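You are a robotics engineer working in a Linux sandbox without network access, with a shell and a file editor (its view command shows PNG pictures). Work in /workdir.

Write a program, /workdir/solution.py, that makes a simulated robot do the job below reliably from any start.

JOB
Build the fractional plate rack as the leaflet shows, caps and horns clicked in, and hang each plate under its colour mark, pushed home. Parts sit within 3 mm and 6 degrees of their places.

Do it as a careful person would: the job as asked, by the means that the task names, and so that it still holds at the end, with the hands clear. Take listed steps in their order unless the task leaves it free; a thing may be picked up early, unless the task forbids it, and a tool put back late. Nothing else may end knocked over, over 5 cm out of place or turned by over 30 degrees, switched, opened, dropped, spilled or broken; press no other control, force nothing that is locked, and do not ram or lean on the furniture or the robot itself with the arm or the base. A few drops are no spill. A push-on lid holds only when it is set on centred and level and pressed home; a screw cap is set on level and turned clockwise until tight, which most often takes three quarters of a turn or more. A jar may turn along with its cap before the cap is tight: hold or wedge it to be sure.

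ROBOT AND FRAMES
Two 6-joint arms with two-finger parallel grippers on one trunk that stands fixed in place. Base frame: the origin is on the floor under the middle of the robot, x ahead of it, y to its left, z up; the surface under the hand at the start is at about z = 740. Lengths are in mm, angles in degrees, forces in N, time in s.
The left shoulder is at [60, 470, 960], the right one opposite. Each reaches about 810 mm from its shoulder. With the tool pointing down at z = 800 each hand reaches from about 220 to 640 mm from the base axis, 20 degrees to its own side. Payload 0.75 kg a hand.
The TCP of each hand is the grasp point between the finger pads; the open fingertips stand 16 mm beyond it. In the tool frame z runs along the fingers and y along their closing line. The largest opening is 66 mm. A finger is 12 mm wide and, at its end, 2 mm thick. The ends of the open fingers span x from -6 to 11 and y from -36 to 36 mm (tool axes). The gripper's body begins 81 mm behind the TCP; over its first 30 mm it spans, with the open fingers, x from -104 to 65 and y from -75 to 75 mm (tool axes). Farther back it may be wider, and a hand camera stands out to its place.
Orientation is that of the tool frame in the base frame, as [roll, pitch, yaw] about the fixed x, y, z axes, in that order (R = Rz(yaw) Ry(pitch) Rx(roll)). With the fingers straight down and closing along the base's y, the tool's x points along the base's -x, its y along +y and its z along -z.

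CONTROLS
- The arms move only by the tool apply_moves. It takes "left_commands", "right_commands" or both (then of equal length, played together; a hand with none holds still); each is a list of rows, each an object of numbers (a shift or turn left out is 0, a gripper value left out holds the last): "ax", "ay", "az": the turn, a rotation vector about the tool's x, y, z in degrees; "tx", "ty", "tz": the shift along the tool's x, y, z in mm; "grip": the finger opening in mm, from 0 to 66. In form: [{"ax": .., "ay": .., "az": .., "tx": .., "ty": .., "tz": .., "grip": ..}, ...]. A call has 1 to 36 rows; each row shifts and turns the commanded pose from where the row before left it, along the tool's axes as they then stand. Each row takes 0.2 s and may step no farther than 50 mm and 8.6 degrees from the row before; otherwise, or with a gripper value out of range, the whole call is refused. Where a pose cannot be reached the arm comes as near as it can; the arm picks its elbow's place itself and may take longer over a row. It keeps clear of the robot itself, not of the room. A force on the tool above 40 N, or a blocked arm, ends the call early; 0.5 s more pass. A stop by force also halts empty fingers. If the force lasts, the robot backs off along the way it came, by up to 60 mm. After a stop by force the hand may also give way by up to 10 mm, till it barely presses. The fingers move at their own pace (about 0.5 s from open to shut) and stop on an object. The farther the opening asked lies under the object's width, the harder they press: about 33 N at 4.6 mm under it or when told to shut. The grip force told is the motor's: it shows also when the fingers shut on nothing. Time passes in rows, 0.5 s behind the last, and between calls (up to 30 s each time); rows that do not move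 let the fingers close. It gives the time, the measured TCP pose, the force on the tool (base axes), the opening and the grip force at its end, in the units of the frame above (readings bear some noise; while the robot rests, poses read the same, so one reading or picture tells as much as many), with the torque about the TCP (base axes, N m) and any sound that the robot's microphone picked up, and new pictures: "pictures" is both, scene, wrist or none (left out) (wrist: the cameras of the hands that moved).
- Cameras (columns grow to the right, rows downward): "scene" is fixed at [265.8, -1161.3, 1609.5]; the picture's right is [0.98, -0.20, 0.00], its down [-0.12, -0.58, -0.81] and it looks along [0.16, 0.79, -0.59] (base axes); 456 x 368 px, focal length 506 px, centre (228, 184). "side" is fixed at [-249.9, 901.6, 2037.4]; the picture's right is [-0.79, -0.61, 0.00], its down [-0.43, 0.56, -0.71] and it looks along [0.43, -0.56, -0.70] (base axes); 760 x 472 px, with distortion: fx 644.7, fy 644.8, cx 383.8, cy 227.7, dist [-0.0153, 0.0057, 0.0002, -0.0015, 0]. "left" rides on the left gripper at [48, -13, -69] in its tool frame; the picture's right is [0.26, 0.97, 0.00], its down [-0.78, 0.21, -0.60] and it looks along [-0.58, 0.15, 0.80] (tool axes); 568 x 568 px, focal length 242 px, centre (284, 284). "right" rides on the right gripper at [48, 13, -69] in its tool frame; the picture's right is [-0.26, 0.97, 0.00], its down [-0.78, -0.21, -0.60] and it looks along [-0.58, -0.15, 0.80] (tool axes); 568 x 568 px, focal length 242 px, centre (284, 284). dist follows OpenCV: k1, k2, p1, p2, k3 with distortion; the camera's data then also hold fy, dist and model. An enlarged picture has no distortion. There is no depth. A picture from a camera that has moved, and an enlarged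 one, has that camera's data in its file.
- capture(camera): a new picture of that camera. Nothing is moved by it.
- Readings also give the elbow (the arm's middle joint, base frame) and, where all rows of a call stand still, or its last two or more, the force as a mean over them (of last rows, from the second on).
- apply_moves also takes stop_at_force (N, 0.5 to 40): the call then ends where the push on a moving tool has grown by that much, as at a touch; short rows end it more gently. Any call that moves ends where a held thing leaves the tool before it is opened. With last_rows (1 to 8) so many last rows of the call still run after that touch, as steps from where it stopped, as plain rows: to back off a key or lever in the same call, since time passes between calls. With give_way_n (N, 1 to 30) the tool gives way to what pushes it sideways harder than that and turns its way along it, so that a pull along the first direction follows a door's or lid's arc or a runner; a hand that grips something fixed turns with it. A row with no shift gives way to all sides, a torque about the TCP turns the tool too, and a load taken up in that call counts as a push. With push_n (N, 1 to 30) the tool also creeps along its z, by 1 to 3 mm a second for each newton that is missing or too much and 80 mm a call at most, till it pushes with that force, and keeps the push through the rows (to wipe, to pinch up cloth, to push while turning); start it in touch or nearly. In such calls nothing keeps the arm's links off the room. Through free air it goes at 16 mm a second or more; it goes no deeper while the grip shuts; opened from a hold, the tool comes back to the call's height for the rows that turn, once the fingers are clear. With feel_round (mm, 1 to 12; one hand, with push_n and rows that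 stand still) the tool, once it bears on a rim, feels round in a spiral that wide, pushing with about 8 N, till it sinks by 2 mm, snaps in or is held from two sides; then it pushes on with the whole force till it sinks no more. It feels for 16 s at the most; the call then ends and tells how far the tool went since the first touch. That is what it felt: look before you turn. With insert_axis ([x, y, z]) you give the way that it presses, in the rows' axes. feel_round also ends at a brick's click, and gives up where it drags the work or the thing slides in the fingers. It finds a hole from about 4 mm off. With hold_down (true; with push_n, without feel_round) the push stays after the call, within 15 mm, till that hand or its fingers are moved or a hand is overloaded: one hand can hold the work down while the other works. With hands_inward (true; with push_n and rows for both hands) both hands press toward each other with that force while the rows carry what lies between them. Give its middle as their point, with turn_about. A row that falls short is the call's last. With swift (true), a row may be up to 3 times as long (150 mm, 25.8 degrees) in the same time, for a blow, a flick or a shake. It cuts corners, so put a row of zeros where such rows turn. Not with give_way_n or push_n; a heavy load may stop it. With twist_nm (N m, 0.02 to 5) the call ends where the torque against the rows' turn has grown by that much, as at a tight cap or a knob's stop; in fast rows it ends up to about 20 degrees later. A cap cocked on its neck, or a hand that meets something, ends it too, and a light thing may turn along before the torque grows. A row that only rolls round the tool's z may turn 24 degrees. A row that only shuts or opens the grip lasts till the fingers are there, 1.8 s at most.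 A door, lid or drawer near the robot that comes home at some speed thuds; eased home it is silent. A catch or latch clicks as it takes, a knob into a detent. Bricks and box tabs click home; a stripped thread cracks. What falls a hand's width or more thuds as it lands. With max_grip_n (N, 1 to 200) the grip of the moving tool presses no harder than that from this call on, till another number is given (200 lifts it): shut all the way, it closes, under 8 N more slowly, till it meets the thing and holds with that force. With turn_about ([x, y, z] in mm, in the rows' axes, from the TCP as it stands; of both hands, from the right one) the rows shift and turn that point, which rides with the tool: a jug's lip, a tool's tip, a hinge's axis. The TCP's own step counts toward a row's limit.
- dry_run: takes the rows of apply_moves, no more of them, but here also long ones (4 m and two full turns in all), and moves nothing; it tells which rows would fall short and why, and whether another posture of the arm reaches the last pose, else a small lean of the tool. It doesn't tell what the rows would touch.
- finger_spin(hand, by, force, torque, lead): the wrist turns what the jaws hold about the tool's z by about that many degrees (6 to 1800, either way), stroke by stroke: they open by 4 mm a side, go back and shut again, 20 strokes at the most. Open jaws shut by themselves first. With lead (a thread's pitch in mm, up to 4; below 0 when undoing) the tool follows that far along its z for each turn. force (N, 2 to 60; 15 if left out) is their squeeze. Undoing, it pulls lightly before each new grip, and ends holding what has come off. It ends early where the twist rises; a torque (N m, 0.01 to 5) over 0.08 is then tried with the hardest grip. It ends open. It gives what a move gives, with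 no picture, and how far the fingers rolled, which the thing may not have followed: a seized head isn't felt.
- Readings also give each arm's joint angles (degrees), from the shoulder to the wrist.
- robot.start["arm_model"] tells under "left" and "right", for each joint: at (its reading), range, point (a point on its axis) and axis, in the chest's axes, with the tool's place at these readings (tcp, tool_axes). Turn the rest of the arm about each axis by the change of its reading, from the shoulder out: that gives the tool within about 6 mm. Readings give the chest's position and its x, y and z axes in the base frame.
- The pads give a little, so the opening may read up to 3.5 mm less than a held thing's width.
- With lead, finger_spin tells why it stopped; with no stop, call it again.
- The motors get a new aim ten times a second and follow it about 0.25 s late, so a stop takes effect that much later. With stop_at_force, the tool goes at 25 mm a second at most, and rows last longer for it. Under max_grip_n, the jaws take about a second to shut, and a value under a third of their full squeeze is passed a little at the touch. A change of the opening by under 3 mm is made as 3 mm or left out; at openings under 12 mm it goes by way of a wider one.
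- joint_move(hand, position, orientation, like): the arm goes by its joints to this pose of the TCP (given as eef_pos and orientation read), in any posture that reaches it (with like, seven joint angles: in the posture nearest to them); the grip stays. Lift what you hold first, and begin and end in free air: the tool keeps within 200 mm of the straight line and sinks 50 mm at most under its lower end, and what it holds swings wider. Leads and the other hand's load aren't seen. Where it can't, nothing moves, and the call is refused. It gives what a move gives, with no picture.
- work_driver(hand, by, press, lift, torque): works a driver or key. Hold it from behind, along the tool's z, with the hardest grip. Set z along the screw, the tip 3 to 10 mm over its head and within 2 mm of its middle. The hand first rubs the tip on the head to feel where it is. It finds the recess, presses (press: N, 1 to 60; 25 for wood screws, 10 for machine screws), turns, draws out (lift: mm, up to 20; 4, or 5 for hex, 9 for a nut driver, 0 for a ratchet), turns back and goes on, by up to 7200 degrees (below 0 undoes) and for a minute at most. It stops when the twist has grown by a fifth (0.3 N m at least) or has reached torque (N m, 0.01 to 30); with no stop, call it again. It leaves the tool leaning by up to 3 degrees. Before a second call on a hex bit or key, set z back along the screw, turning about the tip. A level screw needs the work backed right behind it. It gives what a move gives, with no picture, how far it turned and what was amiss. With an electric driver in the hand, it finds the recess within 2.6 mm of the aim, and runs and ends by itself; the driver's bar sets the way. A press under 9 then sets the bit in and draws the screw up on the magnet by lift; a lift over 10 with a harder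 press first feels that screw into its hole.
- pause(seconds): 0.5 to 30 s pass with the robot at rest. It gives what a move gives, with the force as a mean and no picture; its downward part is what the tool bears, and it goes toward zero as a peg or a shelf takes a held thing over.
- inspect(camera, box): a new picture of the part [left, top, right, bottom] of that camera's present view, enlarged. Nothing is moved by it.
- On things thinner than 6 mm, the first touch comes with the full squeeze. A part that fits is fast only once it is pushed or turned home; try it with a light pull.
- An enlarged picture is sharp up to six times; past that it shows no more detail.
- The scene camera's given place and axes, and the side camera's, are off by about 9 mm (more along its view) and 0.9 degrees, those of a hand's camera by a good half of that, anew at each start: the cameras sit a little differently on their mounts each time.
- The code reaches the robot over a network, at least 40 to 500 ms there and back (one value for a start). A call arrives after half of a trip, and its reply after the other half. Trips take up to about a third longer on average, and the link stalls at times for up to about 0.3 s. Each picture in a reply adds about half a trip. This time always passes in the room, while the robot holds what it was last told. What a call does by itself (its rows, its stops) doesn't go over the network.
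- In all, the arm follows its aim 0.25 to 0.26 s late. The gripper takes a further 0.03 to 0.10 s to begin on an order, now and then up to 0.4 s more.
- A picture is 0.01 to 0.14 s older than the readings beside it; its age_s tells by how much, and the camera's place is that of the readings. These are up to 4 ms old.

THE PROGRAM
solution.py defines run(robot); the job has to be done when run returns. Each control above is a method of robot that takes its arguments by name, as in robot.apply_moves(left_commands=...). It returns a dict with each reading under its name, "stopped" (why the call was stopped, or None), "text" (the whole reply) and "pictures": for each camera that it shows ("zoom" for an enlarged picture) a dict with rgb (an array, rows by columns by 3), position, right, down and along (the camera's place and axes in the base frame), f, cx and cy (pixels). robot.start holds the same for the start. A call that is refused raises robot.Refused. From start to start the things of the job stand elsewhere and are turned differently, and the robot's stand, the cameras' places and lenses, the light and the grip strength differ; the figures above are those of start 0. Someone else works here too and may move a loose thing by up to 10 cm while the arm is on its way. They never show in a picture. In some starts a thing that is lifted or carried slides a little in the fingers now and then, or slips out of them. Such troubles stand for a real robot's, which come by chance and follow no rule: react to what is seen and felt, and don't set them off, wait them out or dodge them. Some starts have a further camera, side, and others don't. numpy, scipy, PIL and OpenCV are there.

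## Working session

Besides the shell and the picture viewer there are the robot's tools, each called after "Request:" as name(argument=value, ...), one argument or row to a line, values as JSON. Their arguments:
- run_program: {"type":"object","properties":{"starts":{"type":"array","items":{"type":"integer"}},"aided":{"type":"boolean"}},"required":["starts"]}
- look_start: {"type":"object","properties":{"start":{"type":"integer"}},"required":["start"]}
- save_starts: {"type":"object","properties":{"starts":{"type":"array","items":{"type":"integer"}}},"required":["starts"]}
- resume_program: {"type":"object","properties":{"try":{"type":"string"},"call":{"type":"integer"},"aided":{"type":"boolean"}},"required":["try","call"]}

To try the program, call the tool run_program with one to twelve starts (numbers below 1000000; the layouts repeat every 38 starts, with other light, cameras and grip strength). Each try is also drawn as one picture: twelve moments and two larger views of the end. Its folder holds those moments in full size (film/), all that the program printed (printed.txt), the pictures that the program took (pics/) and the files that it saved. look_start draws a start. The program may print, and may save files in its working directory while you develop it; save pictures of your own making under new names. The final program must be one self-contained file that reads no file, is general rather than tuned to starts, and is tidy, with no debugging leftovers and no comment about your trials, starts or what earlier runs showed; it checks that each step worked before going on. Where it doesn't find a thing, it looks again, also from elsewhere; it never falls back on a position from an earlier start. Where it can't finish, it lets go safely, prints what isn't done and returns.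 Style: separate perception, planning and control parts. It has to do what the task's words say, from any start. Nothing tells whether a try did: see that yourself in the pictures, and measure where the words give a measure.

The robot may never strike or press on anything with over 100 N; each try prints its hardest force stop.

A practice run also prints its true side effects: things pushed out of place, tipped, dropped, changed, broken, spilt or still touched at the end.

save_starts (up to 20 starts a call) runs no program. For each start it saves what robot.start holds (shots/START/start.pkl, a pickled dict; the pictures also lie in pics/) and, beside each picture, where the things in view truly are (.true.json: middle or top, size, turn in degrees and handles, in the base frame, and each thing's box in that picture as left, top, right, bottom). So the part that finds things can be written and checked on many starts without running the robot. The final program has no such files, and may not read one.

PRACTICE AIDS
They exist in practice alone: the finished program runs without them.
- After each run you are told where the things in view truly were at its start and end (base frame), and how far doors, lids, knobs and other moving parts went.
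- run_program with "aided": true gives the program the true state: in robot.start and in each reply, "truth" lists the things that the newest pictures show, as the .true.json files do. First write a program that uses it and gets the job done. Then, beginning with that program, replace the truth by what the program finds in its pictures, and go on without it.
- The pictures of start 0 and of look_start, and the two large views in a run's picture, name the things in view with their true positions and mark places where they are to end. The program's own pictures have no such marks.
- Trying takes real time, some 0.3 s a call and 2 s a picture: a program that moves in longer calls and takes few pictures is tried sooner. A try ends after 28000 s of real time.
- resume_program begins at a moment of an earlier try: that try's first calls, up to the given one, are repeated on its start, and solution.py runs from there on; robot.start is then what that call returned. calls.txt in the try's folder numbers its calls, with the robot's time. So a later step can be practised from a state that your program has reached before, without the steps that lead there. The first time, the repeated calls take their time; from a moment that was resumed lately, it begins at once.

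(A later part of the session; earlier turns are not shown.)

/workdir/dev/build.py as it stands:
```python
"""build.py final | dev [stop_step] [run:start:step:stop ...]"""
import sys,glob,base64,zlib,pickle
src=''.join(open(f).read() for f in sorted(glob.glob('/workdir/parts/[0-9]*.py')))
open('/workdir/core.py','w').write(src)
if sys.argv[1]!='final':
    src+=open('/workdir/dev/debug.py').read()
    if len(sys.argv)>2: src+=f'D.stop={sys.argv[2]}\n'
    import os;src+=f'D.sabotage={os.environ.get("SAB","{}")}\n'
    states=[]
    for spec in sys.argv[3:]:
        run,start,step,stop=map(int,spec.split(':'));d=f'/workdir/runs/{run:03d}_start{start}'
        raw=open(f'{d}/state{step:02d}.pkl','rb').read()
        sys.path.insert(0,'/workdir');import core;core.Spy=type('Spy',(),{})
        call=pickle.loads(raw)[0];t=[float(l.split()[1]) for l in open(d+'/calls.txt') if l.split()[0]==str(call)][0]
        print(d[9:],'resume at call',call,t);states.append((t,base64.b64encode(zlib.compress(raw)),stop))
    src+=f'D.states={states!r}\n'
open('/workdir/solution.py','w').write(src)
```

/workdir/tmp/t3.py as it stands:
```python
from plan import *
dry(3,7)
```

Request:
run_program(
  starts=[88,107,10],
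  aided=true,
)

```text
start 88: the program ran to its end; ended at 1373 s after 967 calls; force stops 0; side effects: none; picture: runs/061_start88/film.png
truly, at the start (base frame, mm): plywood back panel middle [595.0, -20.0, 796.0], turned -90.0 degrees; rubber bumper middle [415.0, -412.0, 779.0], turned -90.0 degrees; orange eighth-kilo plate middle [415.0, 243.0, 788.0], turned -90.0 degrees; orange eighth-kilo plate middle [487.0, 243.0, 788.0], turned -90.0 degrees; orange eighth-kilo plate middle [451.0, 363.0, 788.0], turned -90.0 degrees; orange eighth-kilo plate middle [523.0, 363.0, 788.0], turned -90.0 degrees; rubber bumper middle [451.0, -412.0, 779.0], turned -90.0 degrees; teal quarter-kilo plate middle [451.0, 242.0, 792.0], turned -90.0 degrees; teal quarter-kilo plate middle [559.0, 242.0, 792.0], turned -90.0 degrees; teal quarter-kilo plate middle [415.0, 362.0, 792.0], turned -90.0 degrees; teal quarter-kilo plate middle [559.0, 362.0, 792.0], turned -90.0 degrees; rubber bumper middle [487.0, -412.0, 779.0], turned -90.0 degrees; white half-kilo plate middle [523.0, 242.0, 796.0], turned -90.0 degrees; white half-kilo plate middle [487.0, 362.0, 796.0], turned -90.0 degrees; channel cap middle [494.0, -514.0, 747.0], turned -14.0 degrees; channel cap middle [323.0, 15.0, 747.0], turned -110.0 degrees
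truly, at the end (base frame, mm): plywood back panel middle [490.0, -19.0, 802.0], turned -90.0 degrees; rubber bumper middle [480.0, 93.0, 807.0], turned 91.0 degrees; orange eighth-kilo plate middle [474.0, 93.0, 806.0], turned -90.0 degrees; orange eighth-kilo plate middle [462.0, 93.0, 806.0], turned -90.0 degrees; orange eighth-kilo plate middle [470.0, 93.0, 806.0], turned -90.0 degrees; orange eighth-kilo plate middle [466.0, 93.0, 806.0], turned -90.0 degrees; rubber bumper middle [480.0, -19.0, 807.0], turned -90.0 degrees; teal quarter-kilo plate middle [473.0, -19.0, 806.0], turned -90.0 degrees; teal quarter-kilo plate middle [460.0, -19.0, 806.0], turned -90.0 degrees; teal quarter-kilo plate middle [454.0, -19.0, 806.0], turned 89.0 degrees; teal quarter-kilo plate middle [467.0, -19.0, 806.0], turned -90.0 degrees; rubber bumper middle [480.0, -131.0, 807.0], turned 90.0 degrees; white half-kilo plate middle [461.0, -132.0, 806.0], turned 90.0 degrees; white half-kilo plate middle [471.0, -131.0, 806.0], turned -91.0 degrees; channel cap middle [490.0, -187.0, 850.0], turned 90.0 degrees; channel cap middle [490.0, 147.0, 850.0], turned -90.0 degrees

start 107: the program ran to its end; ended at 1411 s after 869 calls; force stops 0; side effects: none; picture: runs/061_start107/film.png
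truly, at the start (base frame, mm): plywood back panel middle [595.0, -120.0, 796.0], turned -90.0 degrees; rubber bumper middle [415.0, -512.0, 779.0], turned -90.0 degrees; orange eighth-kilo plate middle [415.0, 143.0, 788.0], turned -90.0 degrees; orange eighth-kilo plate middle [487.0, 143.0, 788.0], turned -90.0 degrees; orange eighth-kilo plate middle [451.0, 263.0, 788.0], turned -90.0 degrees; orange eighth-kilo plate middle [523.0, 263.0, 788.0], turned -90.0 degrees; rubber bumper middle [451.0, -512.0, 779.0], turned -90.0 degrees; teal quarter-kilo plate middle [451.0, 142.0, 792.0], turned -90.0 degrees; teal quarter-kilo plate middle [559.0, 142.0, 792.0], turned -90.0 degrees; teal quarter-kilo plate middle [415.0, 262.0, 792.0], turned -90.0 degrees; teal quarter-kilo plate middle [559.0, 262.0, 792.0], turned -90.0 degrees; rubber bumper middle [487.0, -512.0, 779.0], turned -90.0 degrees; white half-kilo plate middle [523.0, 142.0, 796.0], turned -90.0 degrees; white half-kilo plate middle [487.0, 262.0, 796.0], turned -90.0 degrees; channel cap middle [344.0, -141.0, 747.0], turned -129.0 degrees; channel cap middle [285.0, -554.0, 747.0], turned 81.0 degrees
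truly, at the end (base frame, mm): plywood back panel middle [490.0, -120.0, 802.0], turned -90.0 degrees; rubber bumper middle [480.0, -120.0, 807.0], turned -90.0 degrees; orange eighth-kilo plate middle [474.0, -8.0, 806.0], turned 90.0 degrees; orange eighth-kilo plate middle [462.0, -8.0, 806.0], turned -90.0 degrees; orange eighth-kilo plate middle [470.0, -8.0, 806.0], turned -90.0 degrees; orange eighth-kilo plate middle [466.0, -8.0, 806.0], turned -90.0 degrees; rubber bumper middle [480.0, -232.0, 807.0], turned 91.0 degrees; teal quarter-kilo plate middle [473.0, -120.0, 806.0], turned -90.0 degrees; teal quarter-kilo plate middle [461.0, -121.0, 806.0], turned -90.0 degrees; teal quarter-kilo plate middle [467.0, -120.0, 806.0], turned -91.0 degrees; teal quarter-kilo plate middle [455.0, -120.0, 806.0], turned -91.0 degrees; rubber bumper middle [480.0, -8.0, 807.0], turned -90.0 degrees; white half-kilo plate middle [461.0, -232.0, 806.0], turned -91.0 degrees; white half-kilo plate middle [471.0, -232.0, 806.0], turned 60.0 degrees; channel cap middle [490.0, -287.0, 850.0], turned -90.0 degrees; channel cap middle [490.0, 47.0, 850.0], turned 89.0 degrees

start 10: the program ran to its end; ended at 400 s after 366 calls; force stops 0; side effects: pr cap1 on the floor; picture: runs/061_start10/film.png
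truly, at the start (base frame, mm): plywood back panel middle [595.0, 30.0, 796.0], turned -90.0 degrees; rubber bumper middle [415.0, -362.0, 779.0], turned -90.0 degrees; orange eighth-kilo plate middle [415.0, 293.0, 788.0], turned -90.0 degrees; orange eighth-kilo plate middle [487.0, 293.0, 788.0], turned -90.0 degrees; orange eighth-kilo plate middle [451.0, 413.0, 788.0], turned -90.0 degrees; orange eighth-kilo plate middle [523.0, 413.0, 788.0], turned -90.0 degrees; rubber bumper middle [451.0, -362.0, 779.0], turned -90.0 degrees; teal quarter-kilo plate middle [451.0, 292.0, 792.0], turned -90.0 degrees; teal quarter-kilo plate middle [559.0, 292.0, 792.0], turned -90.0 degrees; teal quarter-kilo plate middle [415.0, 412.0, 792.0], turned -90.0 degrees; teal quarter-kilo plate middle [559.0, 412.0, 792.0], turned -90.0 degrees; rubber bumper middle [487.0, -361.0, 779.0], turned -90.0 degrees; white half-kilo plate middle [523.0, 292.0, 796.0], turned -90.0 degrees; white half-kilo plate middle [487.0, 412.0, 796.0], turned -90.0 degrees; channel cap middle [325.0, -221.0, 747.0], turned 142.0 degrees; channel cap middle [429.0, -254.0, 747.0], turned -170.0 degrees
truly, at the end (base frame, mm): plywood back panel middle [490.0, 29.0, 802.0], turned -90.0 degrees; rubber bumper middle [415.0, -362.0, 779.0], turned -90.0 degrees; orange eighth-kilo plate middle [415.0, 293.0, 788.0], turned -90.0 degrees; orange eighth-kilo plate middle [487.0, 293.0, 788.0], turned -90.0 degrees; orange eighth-kilo plate middle [451.0, 413.0, 788.0], turned -90.0 degrees; orange eighth-kilo plate middle [523.0, 413.0, 788.0], turned -90.0 degrees; rubber bumper middle [451.0, -362.0, 779.0], turned -90.0 degrees; teal quarter-kilo plate middle [451.0, 292.0, 792.0],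 turned -90.0 degrees; teal quarter-kilo plate middle [559.0, 292.0, 792.0], turned -90.0 degrees; teal quarter-kilo plate middle [415.0, 412.0, 792.0], turned -90.0 degrees; teal quarter-kilo plate middle [559.0, 412.0, 792.0], turned -90.0 degrees; rubber bumper middle [487.0, -361.0, 779.0], turned -90.0 degrees; white half-kilo plate middle [523.0, 292.0, 796.0], turned -90.0 degrees; white half-kilo plate middle [487.0, 412.0, 796.0], turned -90.0 degrees; channel cap middle [325.0, -221.0, 747.0], turned 142.0 degrees; rack horn middle [581.0, -211.0, 767.0], turned -90.0 degrees
```

```bash
cd /workdir; for s in 88 107 10; do grep -hE "DROP|^(the |orange|teal|white|Stop|Not|The)" runs/061_start$s/log.txt | sed -E 's/ after.*//; s/\[[0-9]+ [0-9]+s\] ### //; s/^[a-z0-9 ]+: the //' | grep -v "has slipped" | cut -c1-60| tr '\n' ';'; echo; done; grep -E "DROP|search for cap|search cap|grasp cap" runs/061_start10/log.txt | cut -c1-150 | head -8
```

```text
panel has slid in the fingers;DROP bumper;the bumper under the teal mark: a call was refused: the rows;right arm has met something;right arm has met something;right arm has met something;bumper has slid in the fingers;DROP orange;DROP teal;teal plate 1: not dropped;teal has slid in the fingers;DROP teal;DROP teal;DROP teal;DROP white;DROP white;white has caught on the horn;The rack is built and every plate hangs in its place.;
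DROP horn;DROP bumper;the bumper under the orange mark: a call was refused: the ro;DROP bumper;DROP bumper;DROP orange;DROP orange;The rack is built and every plate hangs in its place.;
DROP cap;cap is nowhere to be seen;cap is nowhere to be seen;cap is nowhere to be seen;cap is nowhere to be seen;cap is nowhere to be seen;cap is nowhere to be seen;cap is nowhere to be seen;Stopped: the left cap could not be put in.;Not done: the left cap, the right cap, the horn under the wh;
[18 6s] search for cap [([-165, -251, 7], 142.0, 0), ([-61, -284, 7], -170.0, 0)]
[24 6s] search cap [(0.85, 142, [-165, -253, 11])]
[24 6s] search for cap [([-165, -251, 7], 142.0, 0), ([-61, -284, 7], -170.0, 0)]
[30 6s] search cap [(0.8, 206, [-61, -289, 11])]
[58 70s]  grasp cap 0.0 right w30.2 q[ 29  35 100   0  47  25] z[-0. -0. -1.] q[ 62  49  72   1  60 -23] z[ 0.  0. -1.]
[74 127s]  grasp cap 0.0 left w30.2 q[-64  52  64   1  64  27] z[ 0.  0. -1.] q[-33  38  72   2  71  58] z[ 0.  0. -1.]
[82 141s] ### DROP cap after 37 row 9 of 11
[86 148s] search for cap [([-165, -251, 7], 142.0, 0), ([-202, -20, 51], -91.0, 0)]
```

```bash
cd /workdir && grep -h "refused" runs/061_start*/log.txt | cut -c1-220; awk '/=== STEP 7 /,/=== STEP 8 /' runs/061_start88/log.txt | grep -vE " bear |BAD$" | cut -c1-170 | sed -n '8,50p'
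```

```text
the bumper under the orange mark: a call was refused: the rows must be a list of 1 to 36 entries
the bumper under the teal mark: a call was refused: the rows must be a list of 1 to 36 entries
[262 388s]   r grip (0,) -> 7.0 31.9N
[263 390s]   r move 79 err [-1.1 -0.6 -1.3 -0.1  0.  -0.2] dq[ -4 -11  42  -6 -38  12] F[-1.2 -0.1 -5. ] g7.0
[263 390s]  carry 0.1 right w8.0 q[ 42  44  65  19  59 -59] z[ 0.   0.3 -0.9]
[264 394s]   l move 395 err [-3.2  0.4  0.1 -0.6  0.1  0.1] dq[ 55 -59  46 -70  18  54] F[ 6.5 -1.3  3.2] g37.7
[264 394s] ### DROP bumper after 89 row 27 of 31
the bumper under the teal mark: a call was refused: the rows must be a list of 1 to 36 entries
[266 394s]  carry 0.1 right w8.0 q[ 42  44  65  19  59 -59] z[ 0.   0.3 -0.9]
[267 397s]    TEXT right hand out of reach, approached as far as the arm can: row 11 (row 11: joint 6 at its end (1 is at the shoulder); short by 13.0 mm and 6.0 degrees)
the bumper under the teal mark: the right arm has met something
[271 407s]  rack q0.68 sure 0.6 d[0.  0.1 0.  0.  0.  0.1] at [0. 0. 0.] [0. 0. 0.] 
[271 407s]  carry 0.1 right w8.0 q[ 42  44  65  19  59 -59] z[ 0.   0.3 -0.9]
the bumper under the teal mark: the right arm has met something
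[275 414s]  rack q0.70 sure 0.7 d[-0.1  0.5  0.   0.   0.   0.1] at [0. 0. 0.] [0. 0. 0.] 
[275 414s]  carry 0.1 right w8.0 q[ 42  44  65  19  59 -59] z[ 0.   0.3 -0.9]
the bumper under the teal mark: the right arm has met something
[279 422s]  rack q0.70 sure 0.6 d[-0.1  0.4  0.   0.   0.   0. ] at [0. 0. 0.] [0. 0. 0.] 
[279 422s]  carry 0.6 right w8.0 q[ 38  40  77  35  49 105] z[-0.   0.5 -0.9]
[280 428s]   r move 410 err [-4.9  0.6 -7.  -0.5  0.7  0.3] dq[ 36  55  36  13 -10   0] F[-8.3 -6.6  0.9] g7.2
[281 432s]   l move 502 err [ 1.1  1.  -7.   1.1 -0.1  0.3] dq[  9 103 -35  18  46   8] F[-0.2 15.1 -0.5] g65.8
[283 432s]    meas bumper q0.86/519 d[-0.2 -1.5 -5.9 -7.3  5.2  1.8] sd[0.2 1.7 1. ] at [-80.6  -4.9  54.1] ax[0.99, 0.03, -0.1] err [ 0.4 -0.9  1.1] yaw -88.0 tilt 85 
[283 432s]    tip radii [28.7 28.2]
[284 434s]   r move 1 err [ 1.1  0.5  0.3  0.2 -0.2 -0.3] dq[ -1   2  -3   9 -31  10] F[-5.1 -4.5  2.5] g7.2
the bumper under the teal mark: the bumper has slid in the fingers
[286 434s]  rack q0.70 sure 1.5 d[-0.1 -0.2  0.   0.   0.   0.1] at [0. 0. 0.] [0. 0. 0.] 
[286 434s]  carry 0.6 right w8.0 q[38 36 87 48 37 91] z[ 0.1  0.6 -0.8]
[287 436s]   r move 9 err [-0.2 -0.  -2.  -0.4  0.2 -0.3] dq[ 13  21 -16 -82  -6 111] F[ 7.5  7.  -3.9] g7.2
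[289 436s]    meas bumper q0.82/526 d[ 0.   0.  -0.1 -0.2  0.3 -0.1] sd[0.2 1.8 1. ] at [-75.3  -0.4  65.6] ax[1.0, -0.01, -0.01] err [-0.3 -0.4  0.6] yaw -90.0 tilt 91 
[289 436s]    tip radii [32.7 34.3]
[290 437s]   r move 8 err [-1.9  0.7  0.9  0.3  0.2  0.3] dq[  4 -15  22  74  18 -67] F[-7.8 -6.3  0.4] g7.2
[291 438s]   r move 3 err [-0.2 -0.6 -1.2  0.1 -0.  -0.1] dq[ -5   2  30  51 -26 -54] F[-7.5 -6.8  0.7] g7.2
[292 440s]   r move 2 err [-1.1  0.1 -0.   0.   0.1 -0.4] dq[ 14 -16  31   4 -32  36] F[-7.6 -6.1  2.3] g7.2
[293 441s]   r touch 8 err [-0.8  0.6 -1.1 -0.  -0.  -0. ] dq[ 14   7  10   5 -24  -1] F[-8.  -6.2  1.1] g7.2
[294 442s]   r touch 6 err [-1.6  2.2 -1.4 -0.  -0.   0.1] dq[ 32  20  -7   1 -23   5] F[-8.2 -6.3  1.1] g7.2
[295 443s]   r touch 6 err [-2.4  2.5 -1.4 -0.  -0.1  0.1] dq[ 41  12   8   5 -36   8] F[-7.7 -5.6  1.3] g7.2
[296 444s]   r touch 1 err [ 1.1  0.3  0.4  0.1 -0.1 -0.1] dq[ -3   4 -10   9 -14  -3] F[-9.5 -7.7  4.2] g7.2
[297 445s]   r grip (16.0,) -> 16.2 0.0N
[298 447s]   r move 49 err [-0.6 -0.3 -1.7 -0.1  0.1  0.1] dq[  1   9  18  14 -11 -25] F[ 9.   6.2 -3.9] g16.2
[299 453s]   r move 40 err [-2.  -0.7 -6.5 -0.5  0.7 -0.3] dq[ 8 46 30 -3  2 38] F[-11.1  -9.4  -0.2] g65.8
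[301 455s]   r move 11 err [-0.  -0.4 -1.1 -0.1  0.   0.1] dq[ -2  10   0  -4   4 -12] F[-9.5 -9.2  1. ] g65.8
[302 456s]   r move 29 err [ 0.3  0.1 -0.3  0.   0.1  0.1] dq[ -6  17 -27  13  19 -13] F[-11.  -10.8   0.8] g65.8
[303 458s]   r touch 15 err [-1.5  2.  -1.3  0.  -0.2 -0.1] dq[ 29  -3  32 -15 -53  27] F[-13.6  -9.1   0.4] g65.8
[304 459s]   r grip (25.0, 17.0) -> 19.7 8.3N
[305 460s]   r grip (38.0,) -> 37.7 0.0N
```

```bash
cd /workdir && sed -n '/^class Drive/,$p' parts/40_arm.py; grep -l "refused" runs/0[3-6]*/log.txt runs/046*/printed.txt 2>/dev/null
```

```text
class Drive:
    """Turns wanted joint angles and forces into rows.

    A joint comes to rest at its command plus its sag, less its play in the direction of its last
    move, less what it yields to a load.  Sag, play and any drift of the commanded pose are learnt
    from the readings.  A load is a point in the tool's frame and the force that the tool exerts there.
    """

    SAG, PLAY, AIM = (slice(k, k + 6) for k in (0, 6, 12))
    SAG_SIGMA, JITTER, LEAST_MOVE = np.full(6, 0.35 * DEG), 0.06 * DEG, 0.15 * DEG
    TREMOR, DRIFT = spread(0.55, 0.15), spread(0.3, 0.03)
    STIFFNESS = 1000 * np.array([75.0, 220.0, 250.0, 70.0, 115.0, 60.0])
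    LONGEST_ROW, WIDEST_ROW = 48.0, 8.3 * DEG
    KEYS = ('tx', 'ty', 'tz', 'ax', 'ay', 'az')

    def __init__(self, side, q):
        self.side, self.lead, self.weight = side, np.zeros(6), None
        self.state = Belief(np.r_[np.zeros(6), np.array([0.37, 0.76, 0.5, 0.22, 0.22, 0.37]) * DEG, np.zeros(6)],
                            np.r_[self.SAG_SIGMA, np.array([4, 10, 6, 3, 3, 4]) * 0.01 * DEG, np.zeros(6)])
        self.restart(q, 4.0)

    def _yielded(self, q, load):
        if load is None:
            return np.zeros(6)
        point, force = load
        wrench = np.r_[force, np.cross(forward(self.side, q)[:3, :3] @ point, force)]
        return wrench @ pose_slopes(partial(forward, self.side), q) / self.STIFFNESS

    def _play(self, q):
        """The shoulder's play grows with the reach, and the tool's tremor shakes some of each joint's away."""
        to_joints = np.linalg.inv(pose_slopes(partial(forward, self.side), q))
        reach = UPPER_ARM * np.sin(q[1] + ELBOW_OFFSET) + FOREARM * np.sin(q[1] + q[2])
        play = self.state.mean[self.PLAY] * [1, 0.3 + reach / 640, 1, 1, 1, 1]
        return np.maximum(play - 0.5 * np.sqrt(np.diag(to_joints @ self.TREMOR @ to_joints.T)), 0.02 * DEG)

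    def _toward(self, q):
        """The rows that take the commanded pose to where it brings the joints to some angles."""
        command = q + self.lead * self._play(q) - self.state.mean[self.SAG] + self._yielded(q, self.weight)
        start, way, rows = self.aim, difference(forward(self.side, command), self.aim), []
        count = int(max(np.linalg.norm(way[:3]) / self.LONGEST_ROW, np.linalg.norm(way[3:]) / self.WIDEST_ROW)) + 1
        for k in range(1, count + 1):
            aim = moved(start, way * k / count)
            step, self.aim = inverse(self.aim) @ aim, aim
            rows.append(dict(zip(self.KEYS, np.r_[step[:3, 3], rotvec(step) / DEG].tolist())))
        return rows

    def moving(self, path):
        """The rows that take the joints along a path that begins where they are."""
        rows = []
        for before, q in zip(path, path[1:]):
            self.lead = np.clip(self.lead + 2 * (q - before) / self.LEAST_MOVE, -1, 1)
            self.state.fade(self.SAG, np.exp(-abs(q - before)[1:5].sum() / (120 * DEG)), self.SAG_SIGMA)
            rows += self._toward(q)
        return rows

    def pressing(self, q, point, force):
        """The fewest rows that have the tool, held up where it is, exert a force."""
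        before, after, rows = self.pressed, self._yielded(q, (point, force)), []
        way = difference(forward(self.side, q + after), forward(self.side, q + before))
        for yielded in np.linspace(before, after, int(np.linalg.norm(way[:3]) / 40) + 2)[1:]:
            self.lead = np.clip(yielded / self.LEAST_MOVE, -1, 1)
            rows += self._toward(q + yielded)
        self.pressed = after
        return rows

    def learn(self, q):
        """Takes in where the joints came to rest with nothing in their way."""
        commanded = backward(self.side, self.aim)
        if commanded is None:
            return
        play, to_joints = self._play(q), np.linalg.inv(pose_slopes(partial(forward, self.side), commanded))
        gap = commanded + self.state.mean[self.SAG] - self._yielded(q, self.weight) - q
        driven = abs(self.lead) == 1
        self.lead = np.where(driven, self.lead, np.clip(gap / play, -1, 1))
        astray = np.linalg.norm(forward(self.side, q + gap - self.lead * play)[:3, 3] - forward(self.side, q)[:3, 3])
        self.state.covariance[self.AIM, self.AIM] += self.DRIFT + (astray > 20) * spread(astray, astray / 10)
        self.state.observe(np.c_[np.eye(6), -np.diag(self.lead), to_joints], self.lead * play - gap,
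                           to_joints @ self.TREMOR @ to_joints.T + np.diag(np.where(driven, 1, 5) * self.JITTER) ** 2)
        self.aim = moved(self.aim, self.state.mean[self.AIM])
        self.state.mean[self.AIM] = 0

    def restart(self, q, doubt):
        """Takes the commanded pose to be the measured one, within some millimetres."""
        self.aim, self.pressed = forward(self.side, q), np.zeros(6)
        self.state.fade(self.AIM, 0.0, sigmas(doubt, doubt / 10))

    def bear(self, weight):
        self.weight = weight
        self.state.covariance[self.SAG, self.SAG] += np.diag((self.SAG_SIGMA / 2) ** 2)
runs/061_start107/log.txt
runs/061_start88/log.txt
```

```bash
cd /workdir && ./py dev/build.py final && ./py dev/unused.py; awk 'length>120' solution.py | wc -l; wc -l solution.py; grep -nE "open\(|pickle|truth|debug|TODO" solution.py; rm -rf parts_v7; cp -r parts parts_v7; cp solution.py tmp/final_v7.py; ./py tmp/t3.py | cut -c1-60
```

```text
0
2679 solution.py
  3 0 panel 3.6 r w12 37,26,65,-68z0.1,0.5,-0.9 80,31,45,-73
  3 1 cap 5.7 l w30 44,-15,24,20z0.2,-0.7,-0.7 85,-56,50,97z
  3 2 cap 0.5 r w30 140,7,34,16z-0.2,-0.0,-1.0 73,-9,76,-55z
  3 3 horn 3.2 r w47 87,-12,34,28z0.3,0.0,-0.9 97,-21,39,55z
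  3 4 horn 0.0 r w47 68,0,63,0z0.0,0.0,-1.0 HANDOVER 95,59,4
  3 5 horn 3.3 r w47 96,-7,29,16z0.3,0.0,-0.9 83,-13,39,59z0
  3 6 bumper 0.3 r w8 117,25,51,60z0.0,0.3,-0.9 60,26,53,-57
```

Request:
run_program(
  starts=[258,259,260,261,262,263,264,265,266,267],
)

```text
start 258: the program ran to its end; ended at 1095 s after 686 calls; force stops 0; side effects: none; picture: runs/062_start258/film.png
truly, at the start (base frame, mm): plywood back panel middle [595.0, 30.0, 796.0], turned -90.0 degrees; rubber bumper middle [415.0, -362.0, 779.0], turned -90.0 degrees; orange eighth-kilo plate middle [415.0, 293.0, 788.0], turned -90.0 degrees; orange eighth-kilo plate middle [487.0, 293.0, 788.0], turned -90.0 degrees; orange eighth-kilo plate middle [451.0, 413.0, 788.0], turned -90.0 degrees; orange eighth-kilo plate middle [523.0, 413.0, 788.0], turned -90.0 degrees; rubber bumper middle [451.0, -362.0, 779.0], turned -90.0 degrees; teal quarter-kilo plate middle [451.0, 292.0, 792.0], turned -90.0 degrees; teal quarter-kilo plate middle [559.0, 292.0, 792.0], turned -90.0 degrees; teal quarter-kilo plate middle [415.0, 412.0, 792.0], turned -90.0 degrees; teal quarter-kilo plate middle [559.0, 412.0, 792.0], turned -90.0 degrees; rubber bumper middle [487.0, -361.0, 779.0], turned -90.0 degrees; white half-kilo plate middle [523.0, 292.0, 796.0], turned -90.0 degrees; white half-kilo plate middle [487.0, 412.0, 796.0], turned -90.0 degrees; channel cap middle [290.0, -88.0, 747.0], turned 21.0 degrees; channel cap middle [296.0, -288.0, 747.0], turned -158.0 degrees
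truly, at the end (base frame, mm): plywood back panel middle [490.0, 31.0, 802.0], turned -90.0 degrees; rubber bumper middle [480.0, 143.0, 807.0], turned 91.0 degrees; orange eighth-kilo plate middle [474.0, 143.0, 806.0], turned -90.0 degrees; orange eighth-kilo plate middle [470.0, 143.0, 806.0], turned -90.0 degrees; orange eighth-kilo plate middle [466.0, 143.0, 806.0], turned -90.0 degrees; orange eighth-kilo plate middle [462.0, 143.0, 806.0], turned -90.0 degrees; rubber bumper middle [480.0, 31.0, 807.0], turned -89.0 degrees; teal quarter-kilo plate middle [473.0, 31.0, 806.0], turned -90.0 degrees; teal quarter-kilo plate middle [461.0, 31.0, 806.0], turned -90.0 degrees; teal quarter-kilo plate middle [467.0, 31.0, 806.0], turned -90.0 degrees; teal quarter-kilo plate middle [455.0, 31.0, 806.0], turned 89.0 degrees; rubber bumper middle [480.0, -81.0, 807.0], turned -90.0 degrees; white half-kilo plate middle [471.0, -81.0, 806.0], turned -90.0 degrees; white half-kilo plate middle [461.0, -81.0, 806.0], turned 90.0 degrees; channel cap middle [490.0, 197.0, 850.0], turned 90.0 degrees; channel cap middle [490.0, -137.0, 850.0], turned -90.0 degrees
teal plate 4: the teal has slipped from the fingers
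The rack is built and every plate hangs in its place.

start 259: the program ran to its end; ended at 1060 s after 687 calls; force stops 0; side effects: none; picture: runs/062_start259/film.png
truly, at the start (base frame, mm): plywood back panel middle [595.0, -120.0, 796.0], turned -90.0 degrees; rubber bumper middle [415.0, -512.0, 779.0], turned -90.0 degrees; orange eighth-kilo plate middle [415.0, 143.0, 788.0], turned -90.0 degrees; orange eighth-kilo plate middle [487.0, 143.0, 788.0], turned -90.0 degrees; orange eighth-kilo plate middle [451.0, 263.0, 788.0], turned -90.0 degrees; orange eighth-kilo plate middle [523.0, 263.0, 788.0], turned -90.0 degrees; rubber bumper middle [451.0, -512.0, 779.0], turned -90.0 degrees; teal quarter-kilo plate middle [451.0, 142.0, 792.0], turned -90.0 degrees; teal quarter-kilo plate middle [559.0, 142.0, 792.0], turned -90.0 degrees; teal quarter-kilo plate middle [415.0, 262.0, 792.0], turned -90.0 degrees; teal quarter-kilo plate middle [559.0, 262.0, 792.0], turned -90.0 degrees; rubber bumper middle [487.0, -512.0, 779.0], turned -90.0 degrees; white half-kilo plate middle [523.0, 142.0, 796.0], turned -90.0 degrees; white half-kilo plate middle [487.0, 262.0, 796.0], turned -90.0 degrees; channel cap middle [344.0, -141.0, 747.0], turned -129.0 degrees; channel cap middle [285.0, -554.0, 747.0], turned 81.0 degrees
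truly, at the end (base frame, mm): plywood back panel middle [490.0, -119.0, 802.0], turned -90.0 degrees; rubber bumper middle [480.0, -7.0, 807.0], turned 90.0 degrees; orange eighth-kilo plate middle [474.0, -7.0, 806.0], turned -90.0 degrees; orange eighth-kilo plate middle [462.0, -7.0, 806.0], turned -90.0 degrees; orange eighth-kilo plate middle [470.0, -7.0, 806.0], turned -90.0 degrees; orange eighth-kilo plate middle [466.0, -7.0, 806.0], turned -90.0 degrees; rubber bumper middle [480.0, -119.0, 807.0], turned 90.0 degrees; teal quarter-kilo plate middle [473.0, -119.0, 806.0], turned -91.0 degrees; teal quarter-kilo plate middle [460.0, -119.0, 806.0], turned -90.0 degrees; teal quarter-kilo plate middle [467.0, -119.0, 806.0], turned -91.0 degrees; teal quarter-kilo plate middle [454.0, -119.0, 806.0], turned 89.0 degrees; rubber bumper middle [480.0, -231.0, 807.0], turned 90.0 degrees; white half-kilo plate middle [461.0, -231.0, 806.0], turned -91.0 degrees; white half-kilo plate middle [471.0, -231.0, 806.0], turned 70.0 degrees; channel cap middle [490.0, -287.0, 850.0], turned -90.0 degrees; channel cap middle [490.0, 47.0, 850.0], turned 90.0 degrees
The rack is built and every plate hangs in its place.

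start 260: the program ran to its end; ended at 1137 s after 734 calls; force stops 0; side effects: none; picture: runs/062_start260/film.png
truly, at the start (base frame, mm): plywood back panel middle [552.0, -65.0, 790.0], turned -89.0 degrees; rubber bumper middle [415.0, -462.0, 779.0], turned -90.0 degrees; orange eighth-kilo plate middle [415.0, 193.0, 788.0], turned -90.0 degrees; orange eighth-kilo plate middle [487.0, 193.0, 788.0], turned -90.0 degrees; orange eighth-kilo plate middle [451.0, 313.0, 788.0], turned -90.0 degrees; orange eighth-kilo plate middle [523.0, 313.0, 788.0], turned -90.0 degrees; rubber bumper middle [451.0, -462.0, 779.0], turned -90.0 degrees; teal quarter-kilo plate middle [451.0, 192.0, 792.0], turned -90.0 degrees; teal quarter-kilo plate middle [559.0, 192.0, 792.0], turned -90.0 degrees; teal quarter-kilo plate middle [415.0, 312.0, 792.0], turned -90.0 degrees; teal quarter-kilo plate middle [559.0, 312.0, 792.0], turned -90.0 degrees; rubber bumper middle [487.0, -462.0, 779.0], turned -90.0 degrees; white half-kilo plate middle [523.0, 192.0, 796.0], turned -90.0 degrees; white half-kilo plate middle [487.0, 312.0, 796.0], turned -90.0 degrees; channel cap middle [673.0, -439.0, 747.0], turned 28.0 degrees; channel cap middle [363.0, -127.0, 747.0], turned 162.0 degrees
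truly, at the end (base frame, mm): plywood back panel middle [490.0, -70.0, 802.0], turned -90.0 degrees; rubber bumper middle [480.0, 42.0, 807.0], turned 91.0 degrees; orange eighth-kilo plate middle [474.0, 42.0, 806.0], turned -90.0 degrees; orange eighth-kilo plate middle [470.0, 42.0, 806.0], turned -90.0 degrees; orange eighth-kilo plate middle [466.0, 42.0, 806.0], turned -90.0 degrees; orange eighth-kilo plate middle [462.0, 42.0, 806.0], turned -90.0 degrees; rubber bumper middle [480.0, -70.0, 807.0], turned 90.0 degrees; teal quarter-kilo plate middle [473.0, -70.0, 806.0], turned -90.0 degrees; teal quarter-kilo plate middle [460.0, -70.0, 806.0], turned -90.0 degrees; teal quarter-kilo plate middle [467.0, -70.0, 806.0], turned -90.0 degrees; teal quarter-kilo plate middle [454.0, -70.0, 806.0], turned 89.0 degrees; rubber bumper middle [480.0, -182.0, 807.0], turned 90.0 degrees; white half-kilo plate middle [461.0, -182.0, 806.0], turned -91.0 degrees; white half-kilo plate middle [471.0, -182.0, 806.0], turned -22.0 degrees; channel cap middle [490.0, -237.0, 850.0], turned 90.0 degrees; channel cap middle [490.0, 97.0, 850.0], turned 91.0 degrees
the panel: the panel has caught on a post
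The rack is built and every plate hangs in its place.

start 261: the program ran to its end; ended at 1304 s after 737 calls; force stops 0; side effects: none; picture: runs/062_start261/film.png
truly, at the start (base frame, mm): plywood back panel middle [644.0, -119.0, 790.0], turned -96.0 degrees; rubber bumper middle [415.0, -512.0, 779.0], turned -90.0 degrees; orange eighth-kilo plate middle [415.0, 143.0, 788.0], turned -90.0 degrees; orange eighth-kilo plate middle [487.0, 143.0, 788.0], turned -90.0 degrees; orange eighth-kilo plate middle [451.0, 263.0, 788.0], turned -90.0 degrees; orange eighth-kilo plate middle [523.0, 263.0, 788.0], turned -90.0 degrees; rubber bumper middle [451.0, -512.0, 779.0], turned -90.0 degrees; teal quarter-kilo plate middle [451.0, 142.0, 792.0], turned -90.0 degrees; teal quarter-kilo plate middle [559.0, 142.0, 792.0], turned -90.0 degrees; teal quarter-kilo plate middle [415.0, 262.0, 792.0], turned -90.0 degrees; teal quarter-kilo plate middle [559.0, 262.0, 792.0], turned -90.0 degrees; rubber bumper middle [487.0, -511.0, 779.0], turned -90.0 degrees; white half-kilo plate middle [523.0, 142.0, 796.0], turned -90.0 degrees; white half-kilo plate middle [487.0, 262.0, 796.0], turned -90.0 degrees; channel cap middle [421.0, -400.0, 747.0], turned 165.0 degrees; channel cap middle [274.0, -289.0, 747.0], turned 173.0 degrees
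truly, at the end (base frame, mm): plywood back panel middle [490.0, -121.0, 802.0], turned -90.0 degrees; rubber bumper middle [480.0, -9.0, 807.0], turned 91.0 degrees; orange eighth-kilo plate middle [462.0, -8.0, 806.0], turned 90.0 degrees; orange eighth-kilo plate middle [466.0, -9.0, 806.0], turned -90.0 degrees; orange eighth-kilo plate middle [474.0, -8.0, 806.0], turned -90.0 degrees; orange eighth-kilo plate middle [470.0, -8.0, 806.0], turned -90.0 degrees; rubber bumper middle [480.0, -121.0, 807.0], turned 90.0 degrees; teal quarter-kilo plate middle [473.0, -121.0, 806.0], turned -90.0 degrees; teal quarter-kilo plate middle [461.0, -121.0, 806.0], turned -90.0 degrees; teal quarter-kilo plate middle [467.0, -121.0, 806.0], turned -91.0 degrees; teal quarter-kilo plate middle [454.0, -121.0, 806.0], turned -91.0 degrees; rubber bumper middle [480.0, -233.0, 807.0], turned 90.0 degrees; white half-kilo plate middle [461.0, -233.0, 806.0], turned -91.0 degrees; white half-kilo plate middle [471.0, -233.0, 806.0], turned -86.0 degrees; channel cap middle [490.0, -287.0, 850.0], turned -90.0 degrees; channel cap middle [490.0, 47.0, 850.0], turned 90.0 degrees
the panel: the panel has slid in the fingers
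orange plate 1: the orange has slipped from the fingers
The rack is built and every plate hangs in its place.

start 262: the program ran to its end; ended at 1529 s after 719 calls; force stops 0; side effects: none; picture: runs/062_start262/film.png
truly, at the start (base frame, mm): plywood back panel middle [539.0, -19.0, 782.0], turned -90.0 degrees; rubber bumper middle [415.0, -412.0, 779.0], turned -90.0 degrees; orange eighth-kilo plate middle [415.0, 243.0, 788.0], turned -90.0 degrees; orange eighth-kilo plate middle [487.0, 243.0, 788.0], turned -90.0 degrees; orange eighth-kilo plate middle [451.0, 363.0, 788.0], turned -90.0 degrees; orange eighth-kilo plate middle [523.0, 363.0, 788.0], turned -90.0 degrees; rubber bumper middle [451.0, -412.0, 779.0], turned -90.0 degrees; teal quarter-kilo plate middle [451.0, 242.0, 792.0], turned -90.0 degrees; teal quarter-kilo plate middle [559.0, 242.0, 792.0], turned -90.0 degrees; teal quarter-kilo plate middle [415.0, 362.0, 792.0], turned -90.0 degrees; teal quarter-kilo plate middle [559.0, 362.0, 792.0], turned -90.0 degrees; rubber bumper middle [487.0, -412.0, 779.0], turned -90.0 degrees; white half-kilo plate middle [523.0, 242.0, 796.0], turned -90.0 degrees; white half-kilo plate middle [487.0, 362.0, 796.0], turned -90.0 degrees; channel cap middle [706.0, -288.0, 747.0], turned 134.0 degrees; channel cap middle [622.0, -506.0, 747.0], turned 37.0 degrees
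truly, at the end (base frame, mm): plywood back panel middle [490.0, -19.0, 802.0], turned -90.0 degrees; rubber bumper middle [480.0, 93.0, 807.0], turned -89.0 degrees; orange eighth-kilo plate middle [474.0, 93.0, 806.0], turned -90.0 degrees; orange eighth-kilo plate middle [470.0, 93.0, 806.0], turned -90.0 degrees; orange eighth-kilo plate middle [466.0, 92.0, 806.0], turned -90.0 degrees; orange eighth-kilo plate middle [462.0, 92.0, 806.0], turned -90.0 degrees; rubber bumper middle [480.0, -19.0, 807.0], turned -90.0 degrees; teal quarter-kilo plate middle [473.0, -19.0, 806.0], turned -90.0 degrees; teal quarter-kilo plate middle [454.0, -19.0, 806.0], turned 89.0 degrees; teal quarter-kilo plate middle [466.0, -19.0, 806.0], turned -90.0 degrees; teal quarter-kilo plate middle [460.0, -19.0, 806.0], turned -90.0 degrees; rubber bumper middle [479.0, -131.0, 807.0], turned -90.0 degrees; white half-kilo plate middle [471.0, -132.0, 806.0], turned -90.0 degrees; white half-kilo plate middle [461.0, -131.0, 806.0], turned 89.0 degrees; channel cap middle [490.0, -187.0, 850.0], turned 90.0 degrees; channel cap middle [490.0, 147.0, 850.0], turned 90.0 degrees
The rack is built and every plate hangs in its place.

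start 263: the program ran to its end; ended at 1025 s after 687 calls; force stops 0; side effects: none; picture: runs/062_start263/film.png
truly, at the start (base frame, mm): plywood back panel middle [595.0, -20.0, 796.0], turned -90.0 degrees; rubber bumper middle [415.0, -412.0, 779.0], turned -90.0 degrees; orange eighth-kilo plate middle [415.0, 243.0, 788.0], turned -90.0 degrees; orange eighth-kilo plate middle [487.0, 243.0, 788.0], turned -90.0 degrees; orange eighth-kilo plate middle [451.0, 363.0, 788.0], turned -90.0 degrees; orange eighth-kilo plate middle [523.0, 363.0, 788.0], turned -90.0 degrees; rubber bumper middle [451.0, -412.0, 779.0], turned -90.0 degrees; teal quarter-kilo plate middle [451.0, 242.0, 792.0], turned -90.0 degrees; teal quarter-kilo plate middle [559.0, 242.0, 792.0], turned -90.0 degrees; teal quarter-kilo plate middle [415.0, 362.0, 792.0], turned -90.0 degrees; teal quarter-kilo plate middle [559.0, 362.0, 792.0], turned -90.0 degrees; rubber bumper middle [487.0, -412.0, 779.0], turned -90.0 degrees; white half-kilo plate middle [523.0, 242.0, 796.0], turned -90.0 degrees; white half-kilo plate middle [487.0, 362.0, 796.0], turned -90.0 degrees; channel cap middle [447.0, -517.0, 747.0], turned -158.0 degrees; channel cap middle [362.0, -137.0, 747.0], turned -75.0 degrees
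truly, at the end (base frame, mm): plywood back panel middle [490.0, -21.0, 802.0], turned -90.0 degrees; rubber bumper middle [480.0, 91.0, 807.0], turned -89.0 degrees; orange eighth-kilo plate middle [474.0, 91.0, 806.0], turned -90.0 degrees; orange eighth-kilo plate middle [470.0, 91.0, 806.0], turned -90.0 degrees; orange eighth-kilo plate middle [466.0, 91.0, 806.0], turned -90.0 degrees; orange eighth-kilo plate middle [462.0, 91.0, 806.0], turned -90.0 degrees; rubber bumper middle [480.0, -21.0, 807.0], turned -90.0 degrees; teal quarter-kilo plate middle [473.0, -20.0, 806.0], turned -90.0 degrees; teal quarter-kilo plate middle [467.0, -21.0, 806.0], turned -90.0 degrees; teal quarter-kilo plate middle [460.0, -21.0, 806.0], turned -90.0 degrees; teal quarter-kilo plate middle [454.0, -21.0, 806.0], turned -90.0 degrees; rubber bumper middle [480.0, -133.0, 807.0], turned -90.0 degrees; white half-kilo plate middle [471.0, -133.0, 806.0], turned -90.0 degrees; white half-kilo plate middle [461.0, -133.0, 806.0], turned -91.0 degrees; channel cap middle [490.0, -187.0, 850.0], turned -90.0 degrees; channel cap middle [490.0, 147.0, 850.0], turned -90.0 degrees
orange plate 4: the orange has slipped from the fingers
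The rack is built and every plate hangs in its place.

start 264: the program ran to its end; ended at 1188 s after 713 calls; force stops 0; side effects: none; picture: runs/062_start264/film.png
truly, at the start (base frame, mm): plywood back panel middle [595.0, -20.0, 796.0], turned -90.0 degrees; rubber bumper middle [415.0, -412.0, 779.0], turned -90.0 degrees; orange eighth-kilo plate middle [415.0, 243.0, 788.0], turned -90.0 degrees; orange eighth-kilo plate middle [487.0, 243.0, 788.0], turned -90.0 degrees; orange eighth-kilo plate middle [451.0, 363.0, 788.0], turned -90.0 degrees; orange eighth-kilo plate middle [523.0, 363.0, 788.0], turned -90.0 degrees; rubber bumper middle [451.0, -412.0, 779.0], turned -90.0 degrees; teal quarter-kilo plate middle [451.0, 242.0, 792.0], turned -90.0 degrees; teal quarter-kilo plate middle [559.0, 242.0, 792.0], turned -90.0 degrees; teal quarter-kilo plate middle [415.0, 362.0, 792.0], turned -90.0 degrees; teal quarter-kilo plate middle [559.0, 362.0, 792.0], turned -90.0 degrees; rubber bumper middle [487.0, -411.0, 779.0], turned -90.0 degrees; white half-kilo plate middle [523.0, 242.0, 796.0], turned -90.0 degrees; white half-kilo plate middle [487.0, 362.0, 796.0], turned -90.0 degrees; channel cap middle [472.0, -256.0, 747.0], turned -75.0 degrees; channel cap middle [292.0, -309.0, 747.0], turned -166.0 degrees
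truly, at the end (base frame, mm): plywood back panel middle [490.0, -20.0, 802.0], turned -90.0 degrees; rubber bumper middle [480.0, 92.0, 807.0], turned -89.0 degrees; orange eighth-kilo plate middle [474.0, 91.0, 806.0], turned -90.0 degrees; orange eighth-kilo plate middle [470.0, 91.0, 806.0], turned -90.0 degrees; orange eighth-kilo plate middle [466.0, 91.0, 806.0], turned -90.0 degrees; orange eighth-kilo plate middle [462.0, 91.0, 806.0], turned -90.0 degrees; rubber bumper middle [480.0, -21.0, 807.0], turned -90.0 degrees; teal quarter-kilo plate middle [473.0, -21.0, 806.0], turned -90.0 degrees; teal quarter-kilo plate middle [461.0, -21.0, 806.0], turned -90.0 degrees; teal quarter-kilo plate middle [467.0, -21.0, 806.0], turned -90.0 degrees; teal quarter-kilo plate middle [454.0, -21.0, 806.0], turned -90.0 degrees; rubber bumper middle [480.0, -132.0, 807.0], turned -90.0 degrees; white half-kilo plate middle [471.0, -132.0, 806.0], turned -90.0 degrees; white half-kilo plate middle [461.0, -132.0, 806.0], turned -91.0 degrees; channel cap middle [490.0, -187.0, 850.0], turned -90.0 degrees; channel cap middle [490.0, 147.0, 850.0], turned 90.0 degrees
The rack is built and every plate hangs in its place.

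start 265: the program ran to its end; ended at 1123 s after 696 calls; force stops 0; side effects: none; picture: runs/062_start265/film.png
truly, at the start (base frame, mm): plywood back panel middle [558.0, -116.0, 790.0], turned -89.0 degrees; rubber bumper middle [415.0, -512.0, 779.0], turned -90.0 degrees; orange eighth-kilo plate middle [415.0, 143.0, 788.0], turned -90.0 degrees; orange eighth-kilo plate middle [487.0, 143.0, 788.0], turned -90.0 degrees; orange eighth-kilo plate middle [451.0, 263.0, 788.0], turned -90.0 degrees; orange eighth-kilo plate middle [523.0, 263.0, 788.0], turned -90.0 degrees; rubber bumper middle [451.0, -512.0, 779.0], turned -90.0 degrees; teal quarter-kilo plate middle [451.0, 142.0, 792.0], turned -90.0 degrees; teal quarter-kilo plate middle [559.0, 142.0, 792.0], turned -90.0 degrees; teal quarter-kilo plate middle [415.0, 262.0, 792.0], turned -90.0 degrees; teal quarter-kilo plate middle [559.0, 262.0, 792.0], turned -90.0 degrees; rubber bumper middle [487.0, -512.0, 779.0], turned -90.0 degrees; white half-kilo plate middle [523.0, 142.0, 796.0], turned -90.0 degrees; white half-kilo plate middle [487.0, 262.0, 796.0], turned -90.0 degrees; channel cap middle [344.0, -74.0, 747.0], turned -129.0 degrees; channel cap middle [382.0, -363.0, 747.0], turned -127.0 degrees
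truly, at the end (base frame, mm): plywood back panel middle [490.0, -119.0, 802.0], turned -90.0 degrees; rubber bumper middle [480.0, -7.0, 807.0], turned 90.0 degrees; orange eighth-kilo plate middle [474.0, -7.0, 806.0], turned -90.0 degrees; orange eighth-kilo plate middle [462.0, -7.0, 806.0], turned -90.0 degrees; orange eighth-kilo plate middle [470.0, -7.0, 806.0], turned -90.0 degrees; orange eighth-kilo plate middle [466.0, -7.0, 806.0], turned -90.0 degrees; rubber bumper middle [480.0, -119.0, 807.0], turned 90.0 degrees; teal quarter-kilo plate middle [473.0, -119.0, 806.0], turned -91.0 degrees; teal quarter-kilo plate middle [460.0, -119.0, 806.0], turned -90.0 degrees; teal quarter-kilo plate middle [467.0, -119.0, 806.0], turned -91.0 degrees; teal quarter-kilo plate middle [454.0, -120.0, 806.0], turned -91.0 degrees; rubber bumper middle [480.0, -231.0, 807.0], turned 90.0 degrees; white half-kilo plate middle [461.0, -231.0, 806.0], turned -91.0 degrees; white half-kilo plate middle [471.0, -231.0, 806.0], turned 66.0 degrees; channel cap middle [490.0, 47.0, 850.0], turned -90.0 degrees; channel cap middle [490.0, -287.0, 850.0], turned -90.0 degrees
the right cap: the cap is no longer where it was
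The rack is built and every plate hangs in its place.

start 266: the program ran to its end; ended at 1221 s after 677 calls; force stops 0; side effects: none; picture: runs/062_start266/film.png
truly, at the start (base frame, mm): plywood back panel middle [595.0, -120.0, 796.0], turned -90.0 degrees; rubber bumper middle [415.0, -512.0, 779.0], turned -90.0 degrees; orange eighth-kilo plate middle [415.0, 143.0, 788.0], turned -90.0 degrees; orange eighth-kilo plate middle [487.0, 143.0, 788.0], turned -90.0 degrees; orange eighth-kilo plate middle [451.0, 263.0, 788.0], turned -90.0 degrees; orange eighth-kilo plate middle [523.0, 263.0, 788.0], turned -90.0 degrees; rubber bumper middle [451.0, -512.0, 779.0], turned -90.0 degrees; teal quarter-kilo plate middle [451.0, 142.0, 792.0], turned -90.0 degrees; teal quarter-kilo plate middle [559.0, 142.0, 792.0], turned -90.0 degrees; teal quarter-kilo plate middle [415.0, 262.0, 792.0], turned -90.0 degrees; teal quarter-kilo plate middle [559.0, 262.0, 792.0], turned -90.0 degrees; rubber bumper middle [487.0, -512.0, 779.0], turned -90.0 degrees; white half-kilo plate middle [523.0, 142.0, 796.0], turned -90.0 degrees; white half-kilo plate middle [487.0, 262.0, 796.0], turned -90.0 degrees; channel cap middle [454.0, -352.0, 747.0], turned -42.0 degrees; channel cap middle [667.0, -331.0, 747.0], turned -62.0 degrees
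truly, at the end (base frame, mm): plywood back panel middle [490.0, -121.0, 802.0], turned -90.0 degrees; rubber bumper middle [480.0, -9.0, 807.0], turned 90.0 degrees; orange eighth-kilo plate middle [474.0, -9.0, 806.0], turned -90.0 degrees; orange eighth-kilo plate middle [462.0, -9.0, 806.0], turned -90.0 degrees; orange eighth-kilo plate middle [470.0, -9.0, 806.0], turned -90.0 degrees; orange eighth-kilo plate middle [466.0, -9.0, 806.0], turned -90.0 degrees; rubber bumper middle [480.0, -121.0, 807.0], turned 90.0 degrees; teal quarter-kilo plate middle [473.0, -121.0, 806.0], turned -90.0 degrees; teal quarter-kilo plate middle [461.0, -121.0, 806.0], turned -90.0 degrees; teal quarter-kilo plate middle [467.0, -121.0, 806.0], turned -91.0 degrees; teal quarter-kilo plate middle [454.0, -121.0, 806.0], turned -91.0 degrees; rubber bumper middle [480.0, -233.0, 807.0], turned 90.0 degrees; white half-kilo plate middle [461.0, -233.0, 806.0], turned 92.0 degrees; white half-kilo plate middle [471.0, -233.0, 806.0], turned 68.0 degrees; channel cap middle [490.0, 47.0, 850.0], turned -90.0 degrees; channel cap middle [490.0, -287.0, 850.0], turned -90.0 degrees
The rack is built and every plate hangs in its place.

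start 267: the program ran to its end; ended at 1260 s after 703 calls; force stops 0; side effects: none; picture: runs/062_start267/film.png
truly, at the start (base frame, mm): plywood back panel middle [643.0, -133.0, 790.0], turned -88.0 degrees; rubber bumper middle [415.0, -512.0, 779.0], turned -90.0 degrees; orange eighth-kilo plate middle [415.0, 143.0, 788.0], turned -90.0 degrees; orange eighth-kilo plate middle [487.0, 143.0, 788.0], turned -90.0 degrees; orange eighth-kilo plate middle [451.0, 263.0, 788.0], turned -90.0 degrees; orange eighth-kilo plate middle [523.0, 263.0, 788.0], turned -90.0 degrees; rubber bumper middle [451.0, -512.0, 779.0], turned -90.0 degrees; teal quarter-kilo plate middle [451.0, 142.0, 792.0], turned -90.0 degrees; teal quarter-kilo plate middle [559.0, 142.0, 792.0], turned -90.0 degrees; teal quarter-kilo plate middle [415.0, 262.0, 792.0], turned -90.0 degrees; teal quarter-kilo plate middle [559.0, 262.0, 792.0], turned -90.0 degrees; rubber bumper middle [487.0, -512.0, 779.0], turned -90.0 degrees; white half-kilo plate middle [523.0, 142.0, 796.0], turned -90.0 degrees; white half-kilo plate middle [487.0, 262.0, 796.0], turned -90.0 degrees; channel cap middle [323.0, -558.0, 747.0], turned 123.0 degrees; channel cap middle [344.0, -285.0, 747.0], turned -2.0 degrees
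truly, at the end (base frame, mm): plywood back panel middle [490.0, -121.0, 802.0], turned -90.0 degrees; rubber bumper middle [480.0, -9.0, 807.0], turned 91.0 degrees; orange eighth-kilo plate middle [474.0, -9.0, 806.0], turned -90.0 degrees; orange eighth-kilo plate middle [466.0, -9.0, 806.0], turned -90.0 degrees; orange eighth-kilo plate middle [470.0, -9.0, 806.0], turned -90.0 degrees; orange eighth-kilo plate middle [462.0, -9.0, 806.0], turned -90.0 degrees; rubber bumper middle [480.0, -121.0, 807.0], turned 90.0 degrees; teal quarter-kilo plate middle [473.0, -121.0, 806.0], turned -91.0 degrees; teal quarter-kilo plate middle [461.0, -121.0, 806.0], turned -90.0 degrees; teal quarter-kilo plate middle [467.0, -121.0, 806.0], turned -91.0 degrees; teal quarter-kilo plate middle [454.0, -121.0, 806.0], turned 89.0 degrees; rubber bumper middle [480.0, -233.0, 807.0], turned 90.0 degrees; white half-kilo plate middle [461.0, -232.0, 806.0], turned -90.0 degrees; white half-kilo plate middle [471.0, -233.0, 806.0], turned -85.0 degrees; channel cap middle [490.0, 47.0, 850.0], turned 90.0 degrees; channel cap middle [490.0, -287.0, 850.0], turned 90.0 degrees
the panel: the panel has slid in the fingers
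the right cap: the cap is no longer where it was
The rack is built and every plate hangs in its place.
```

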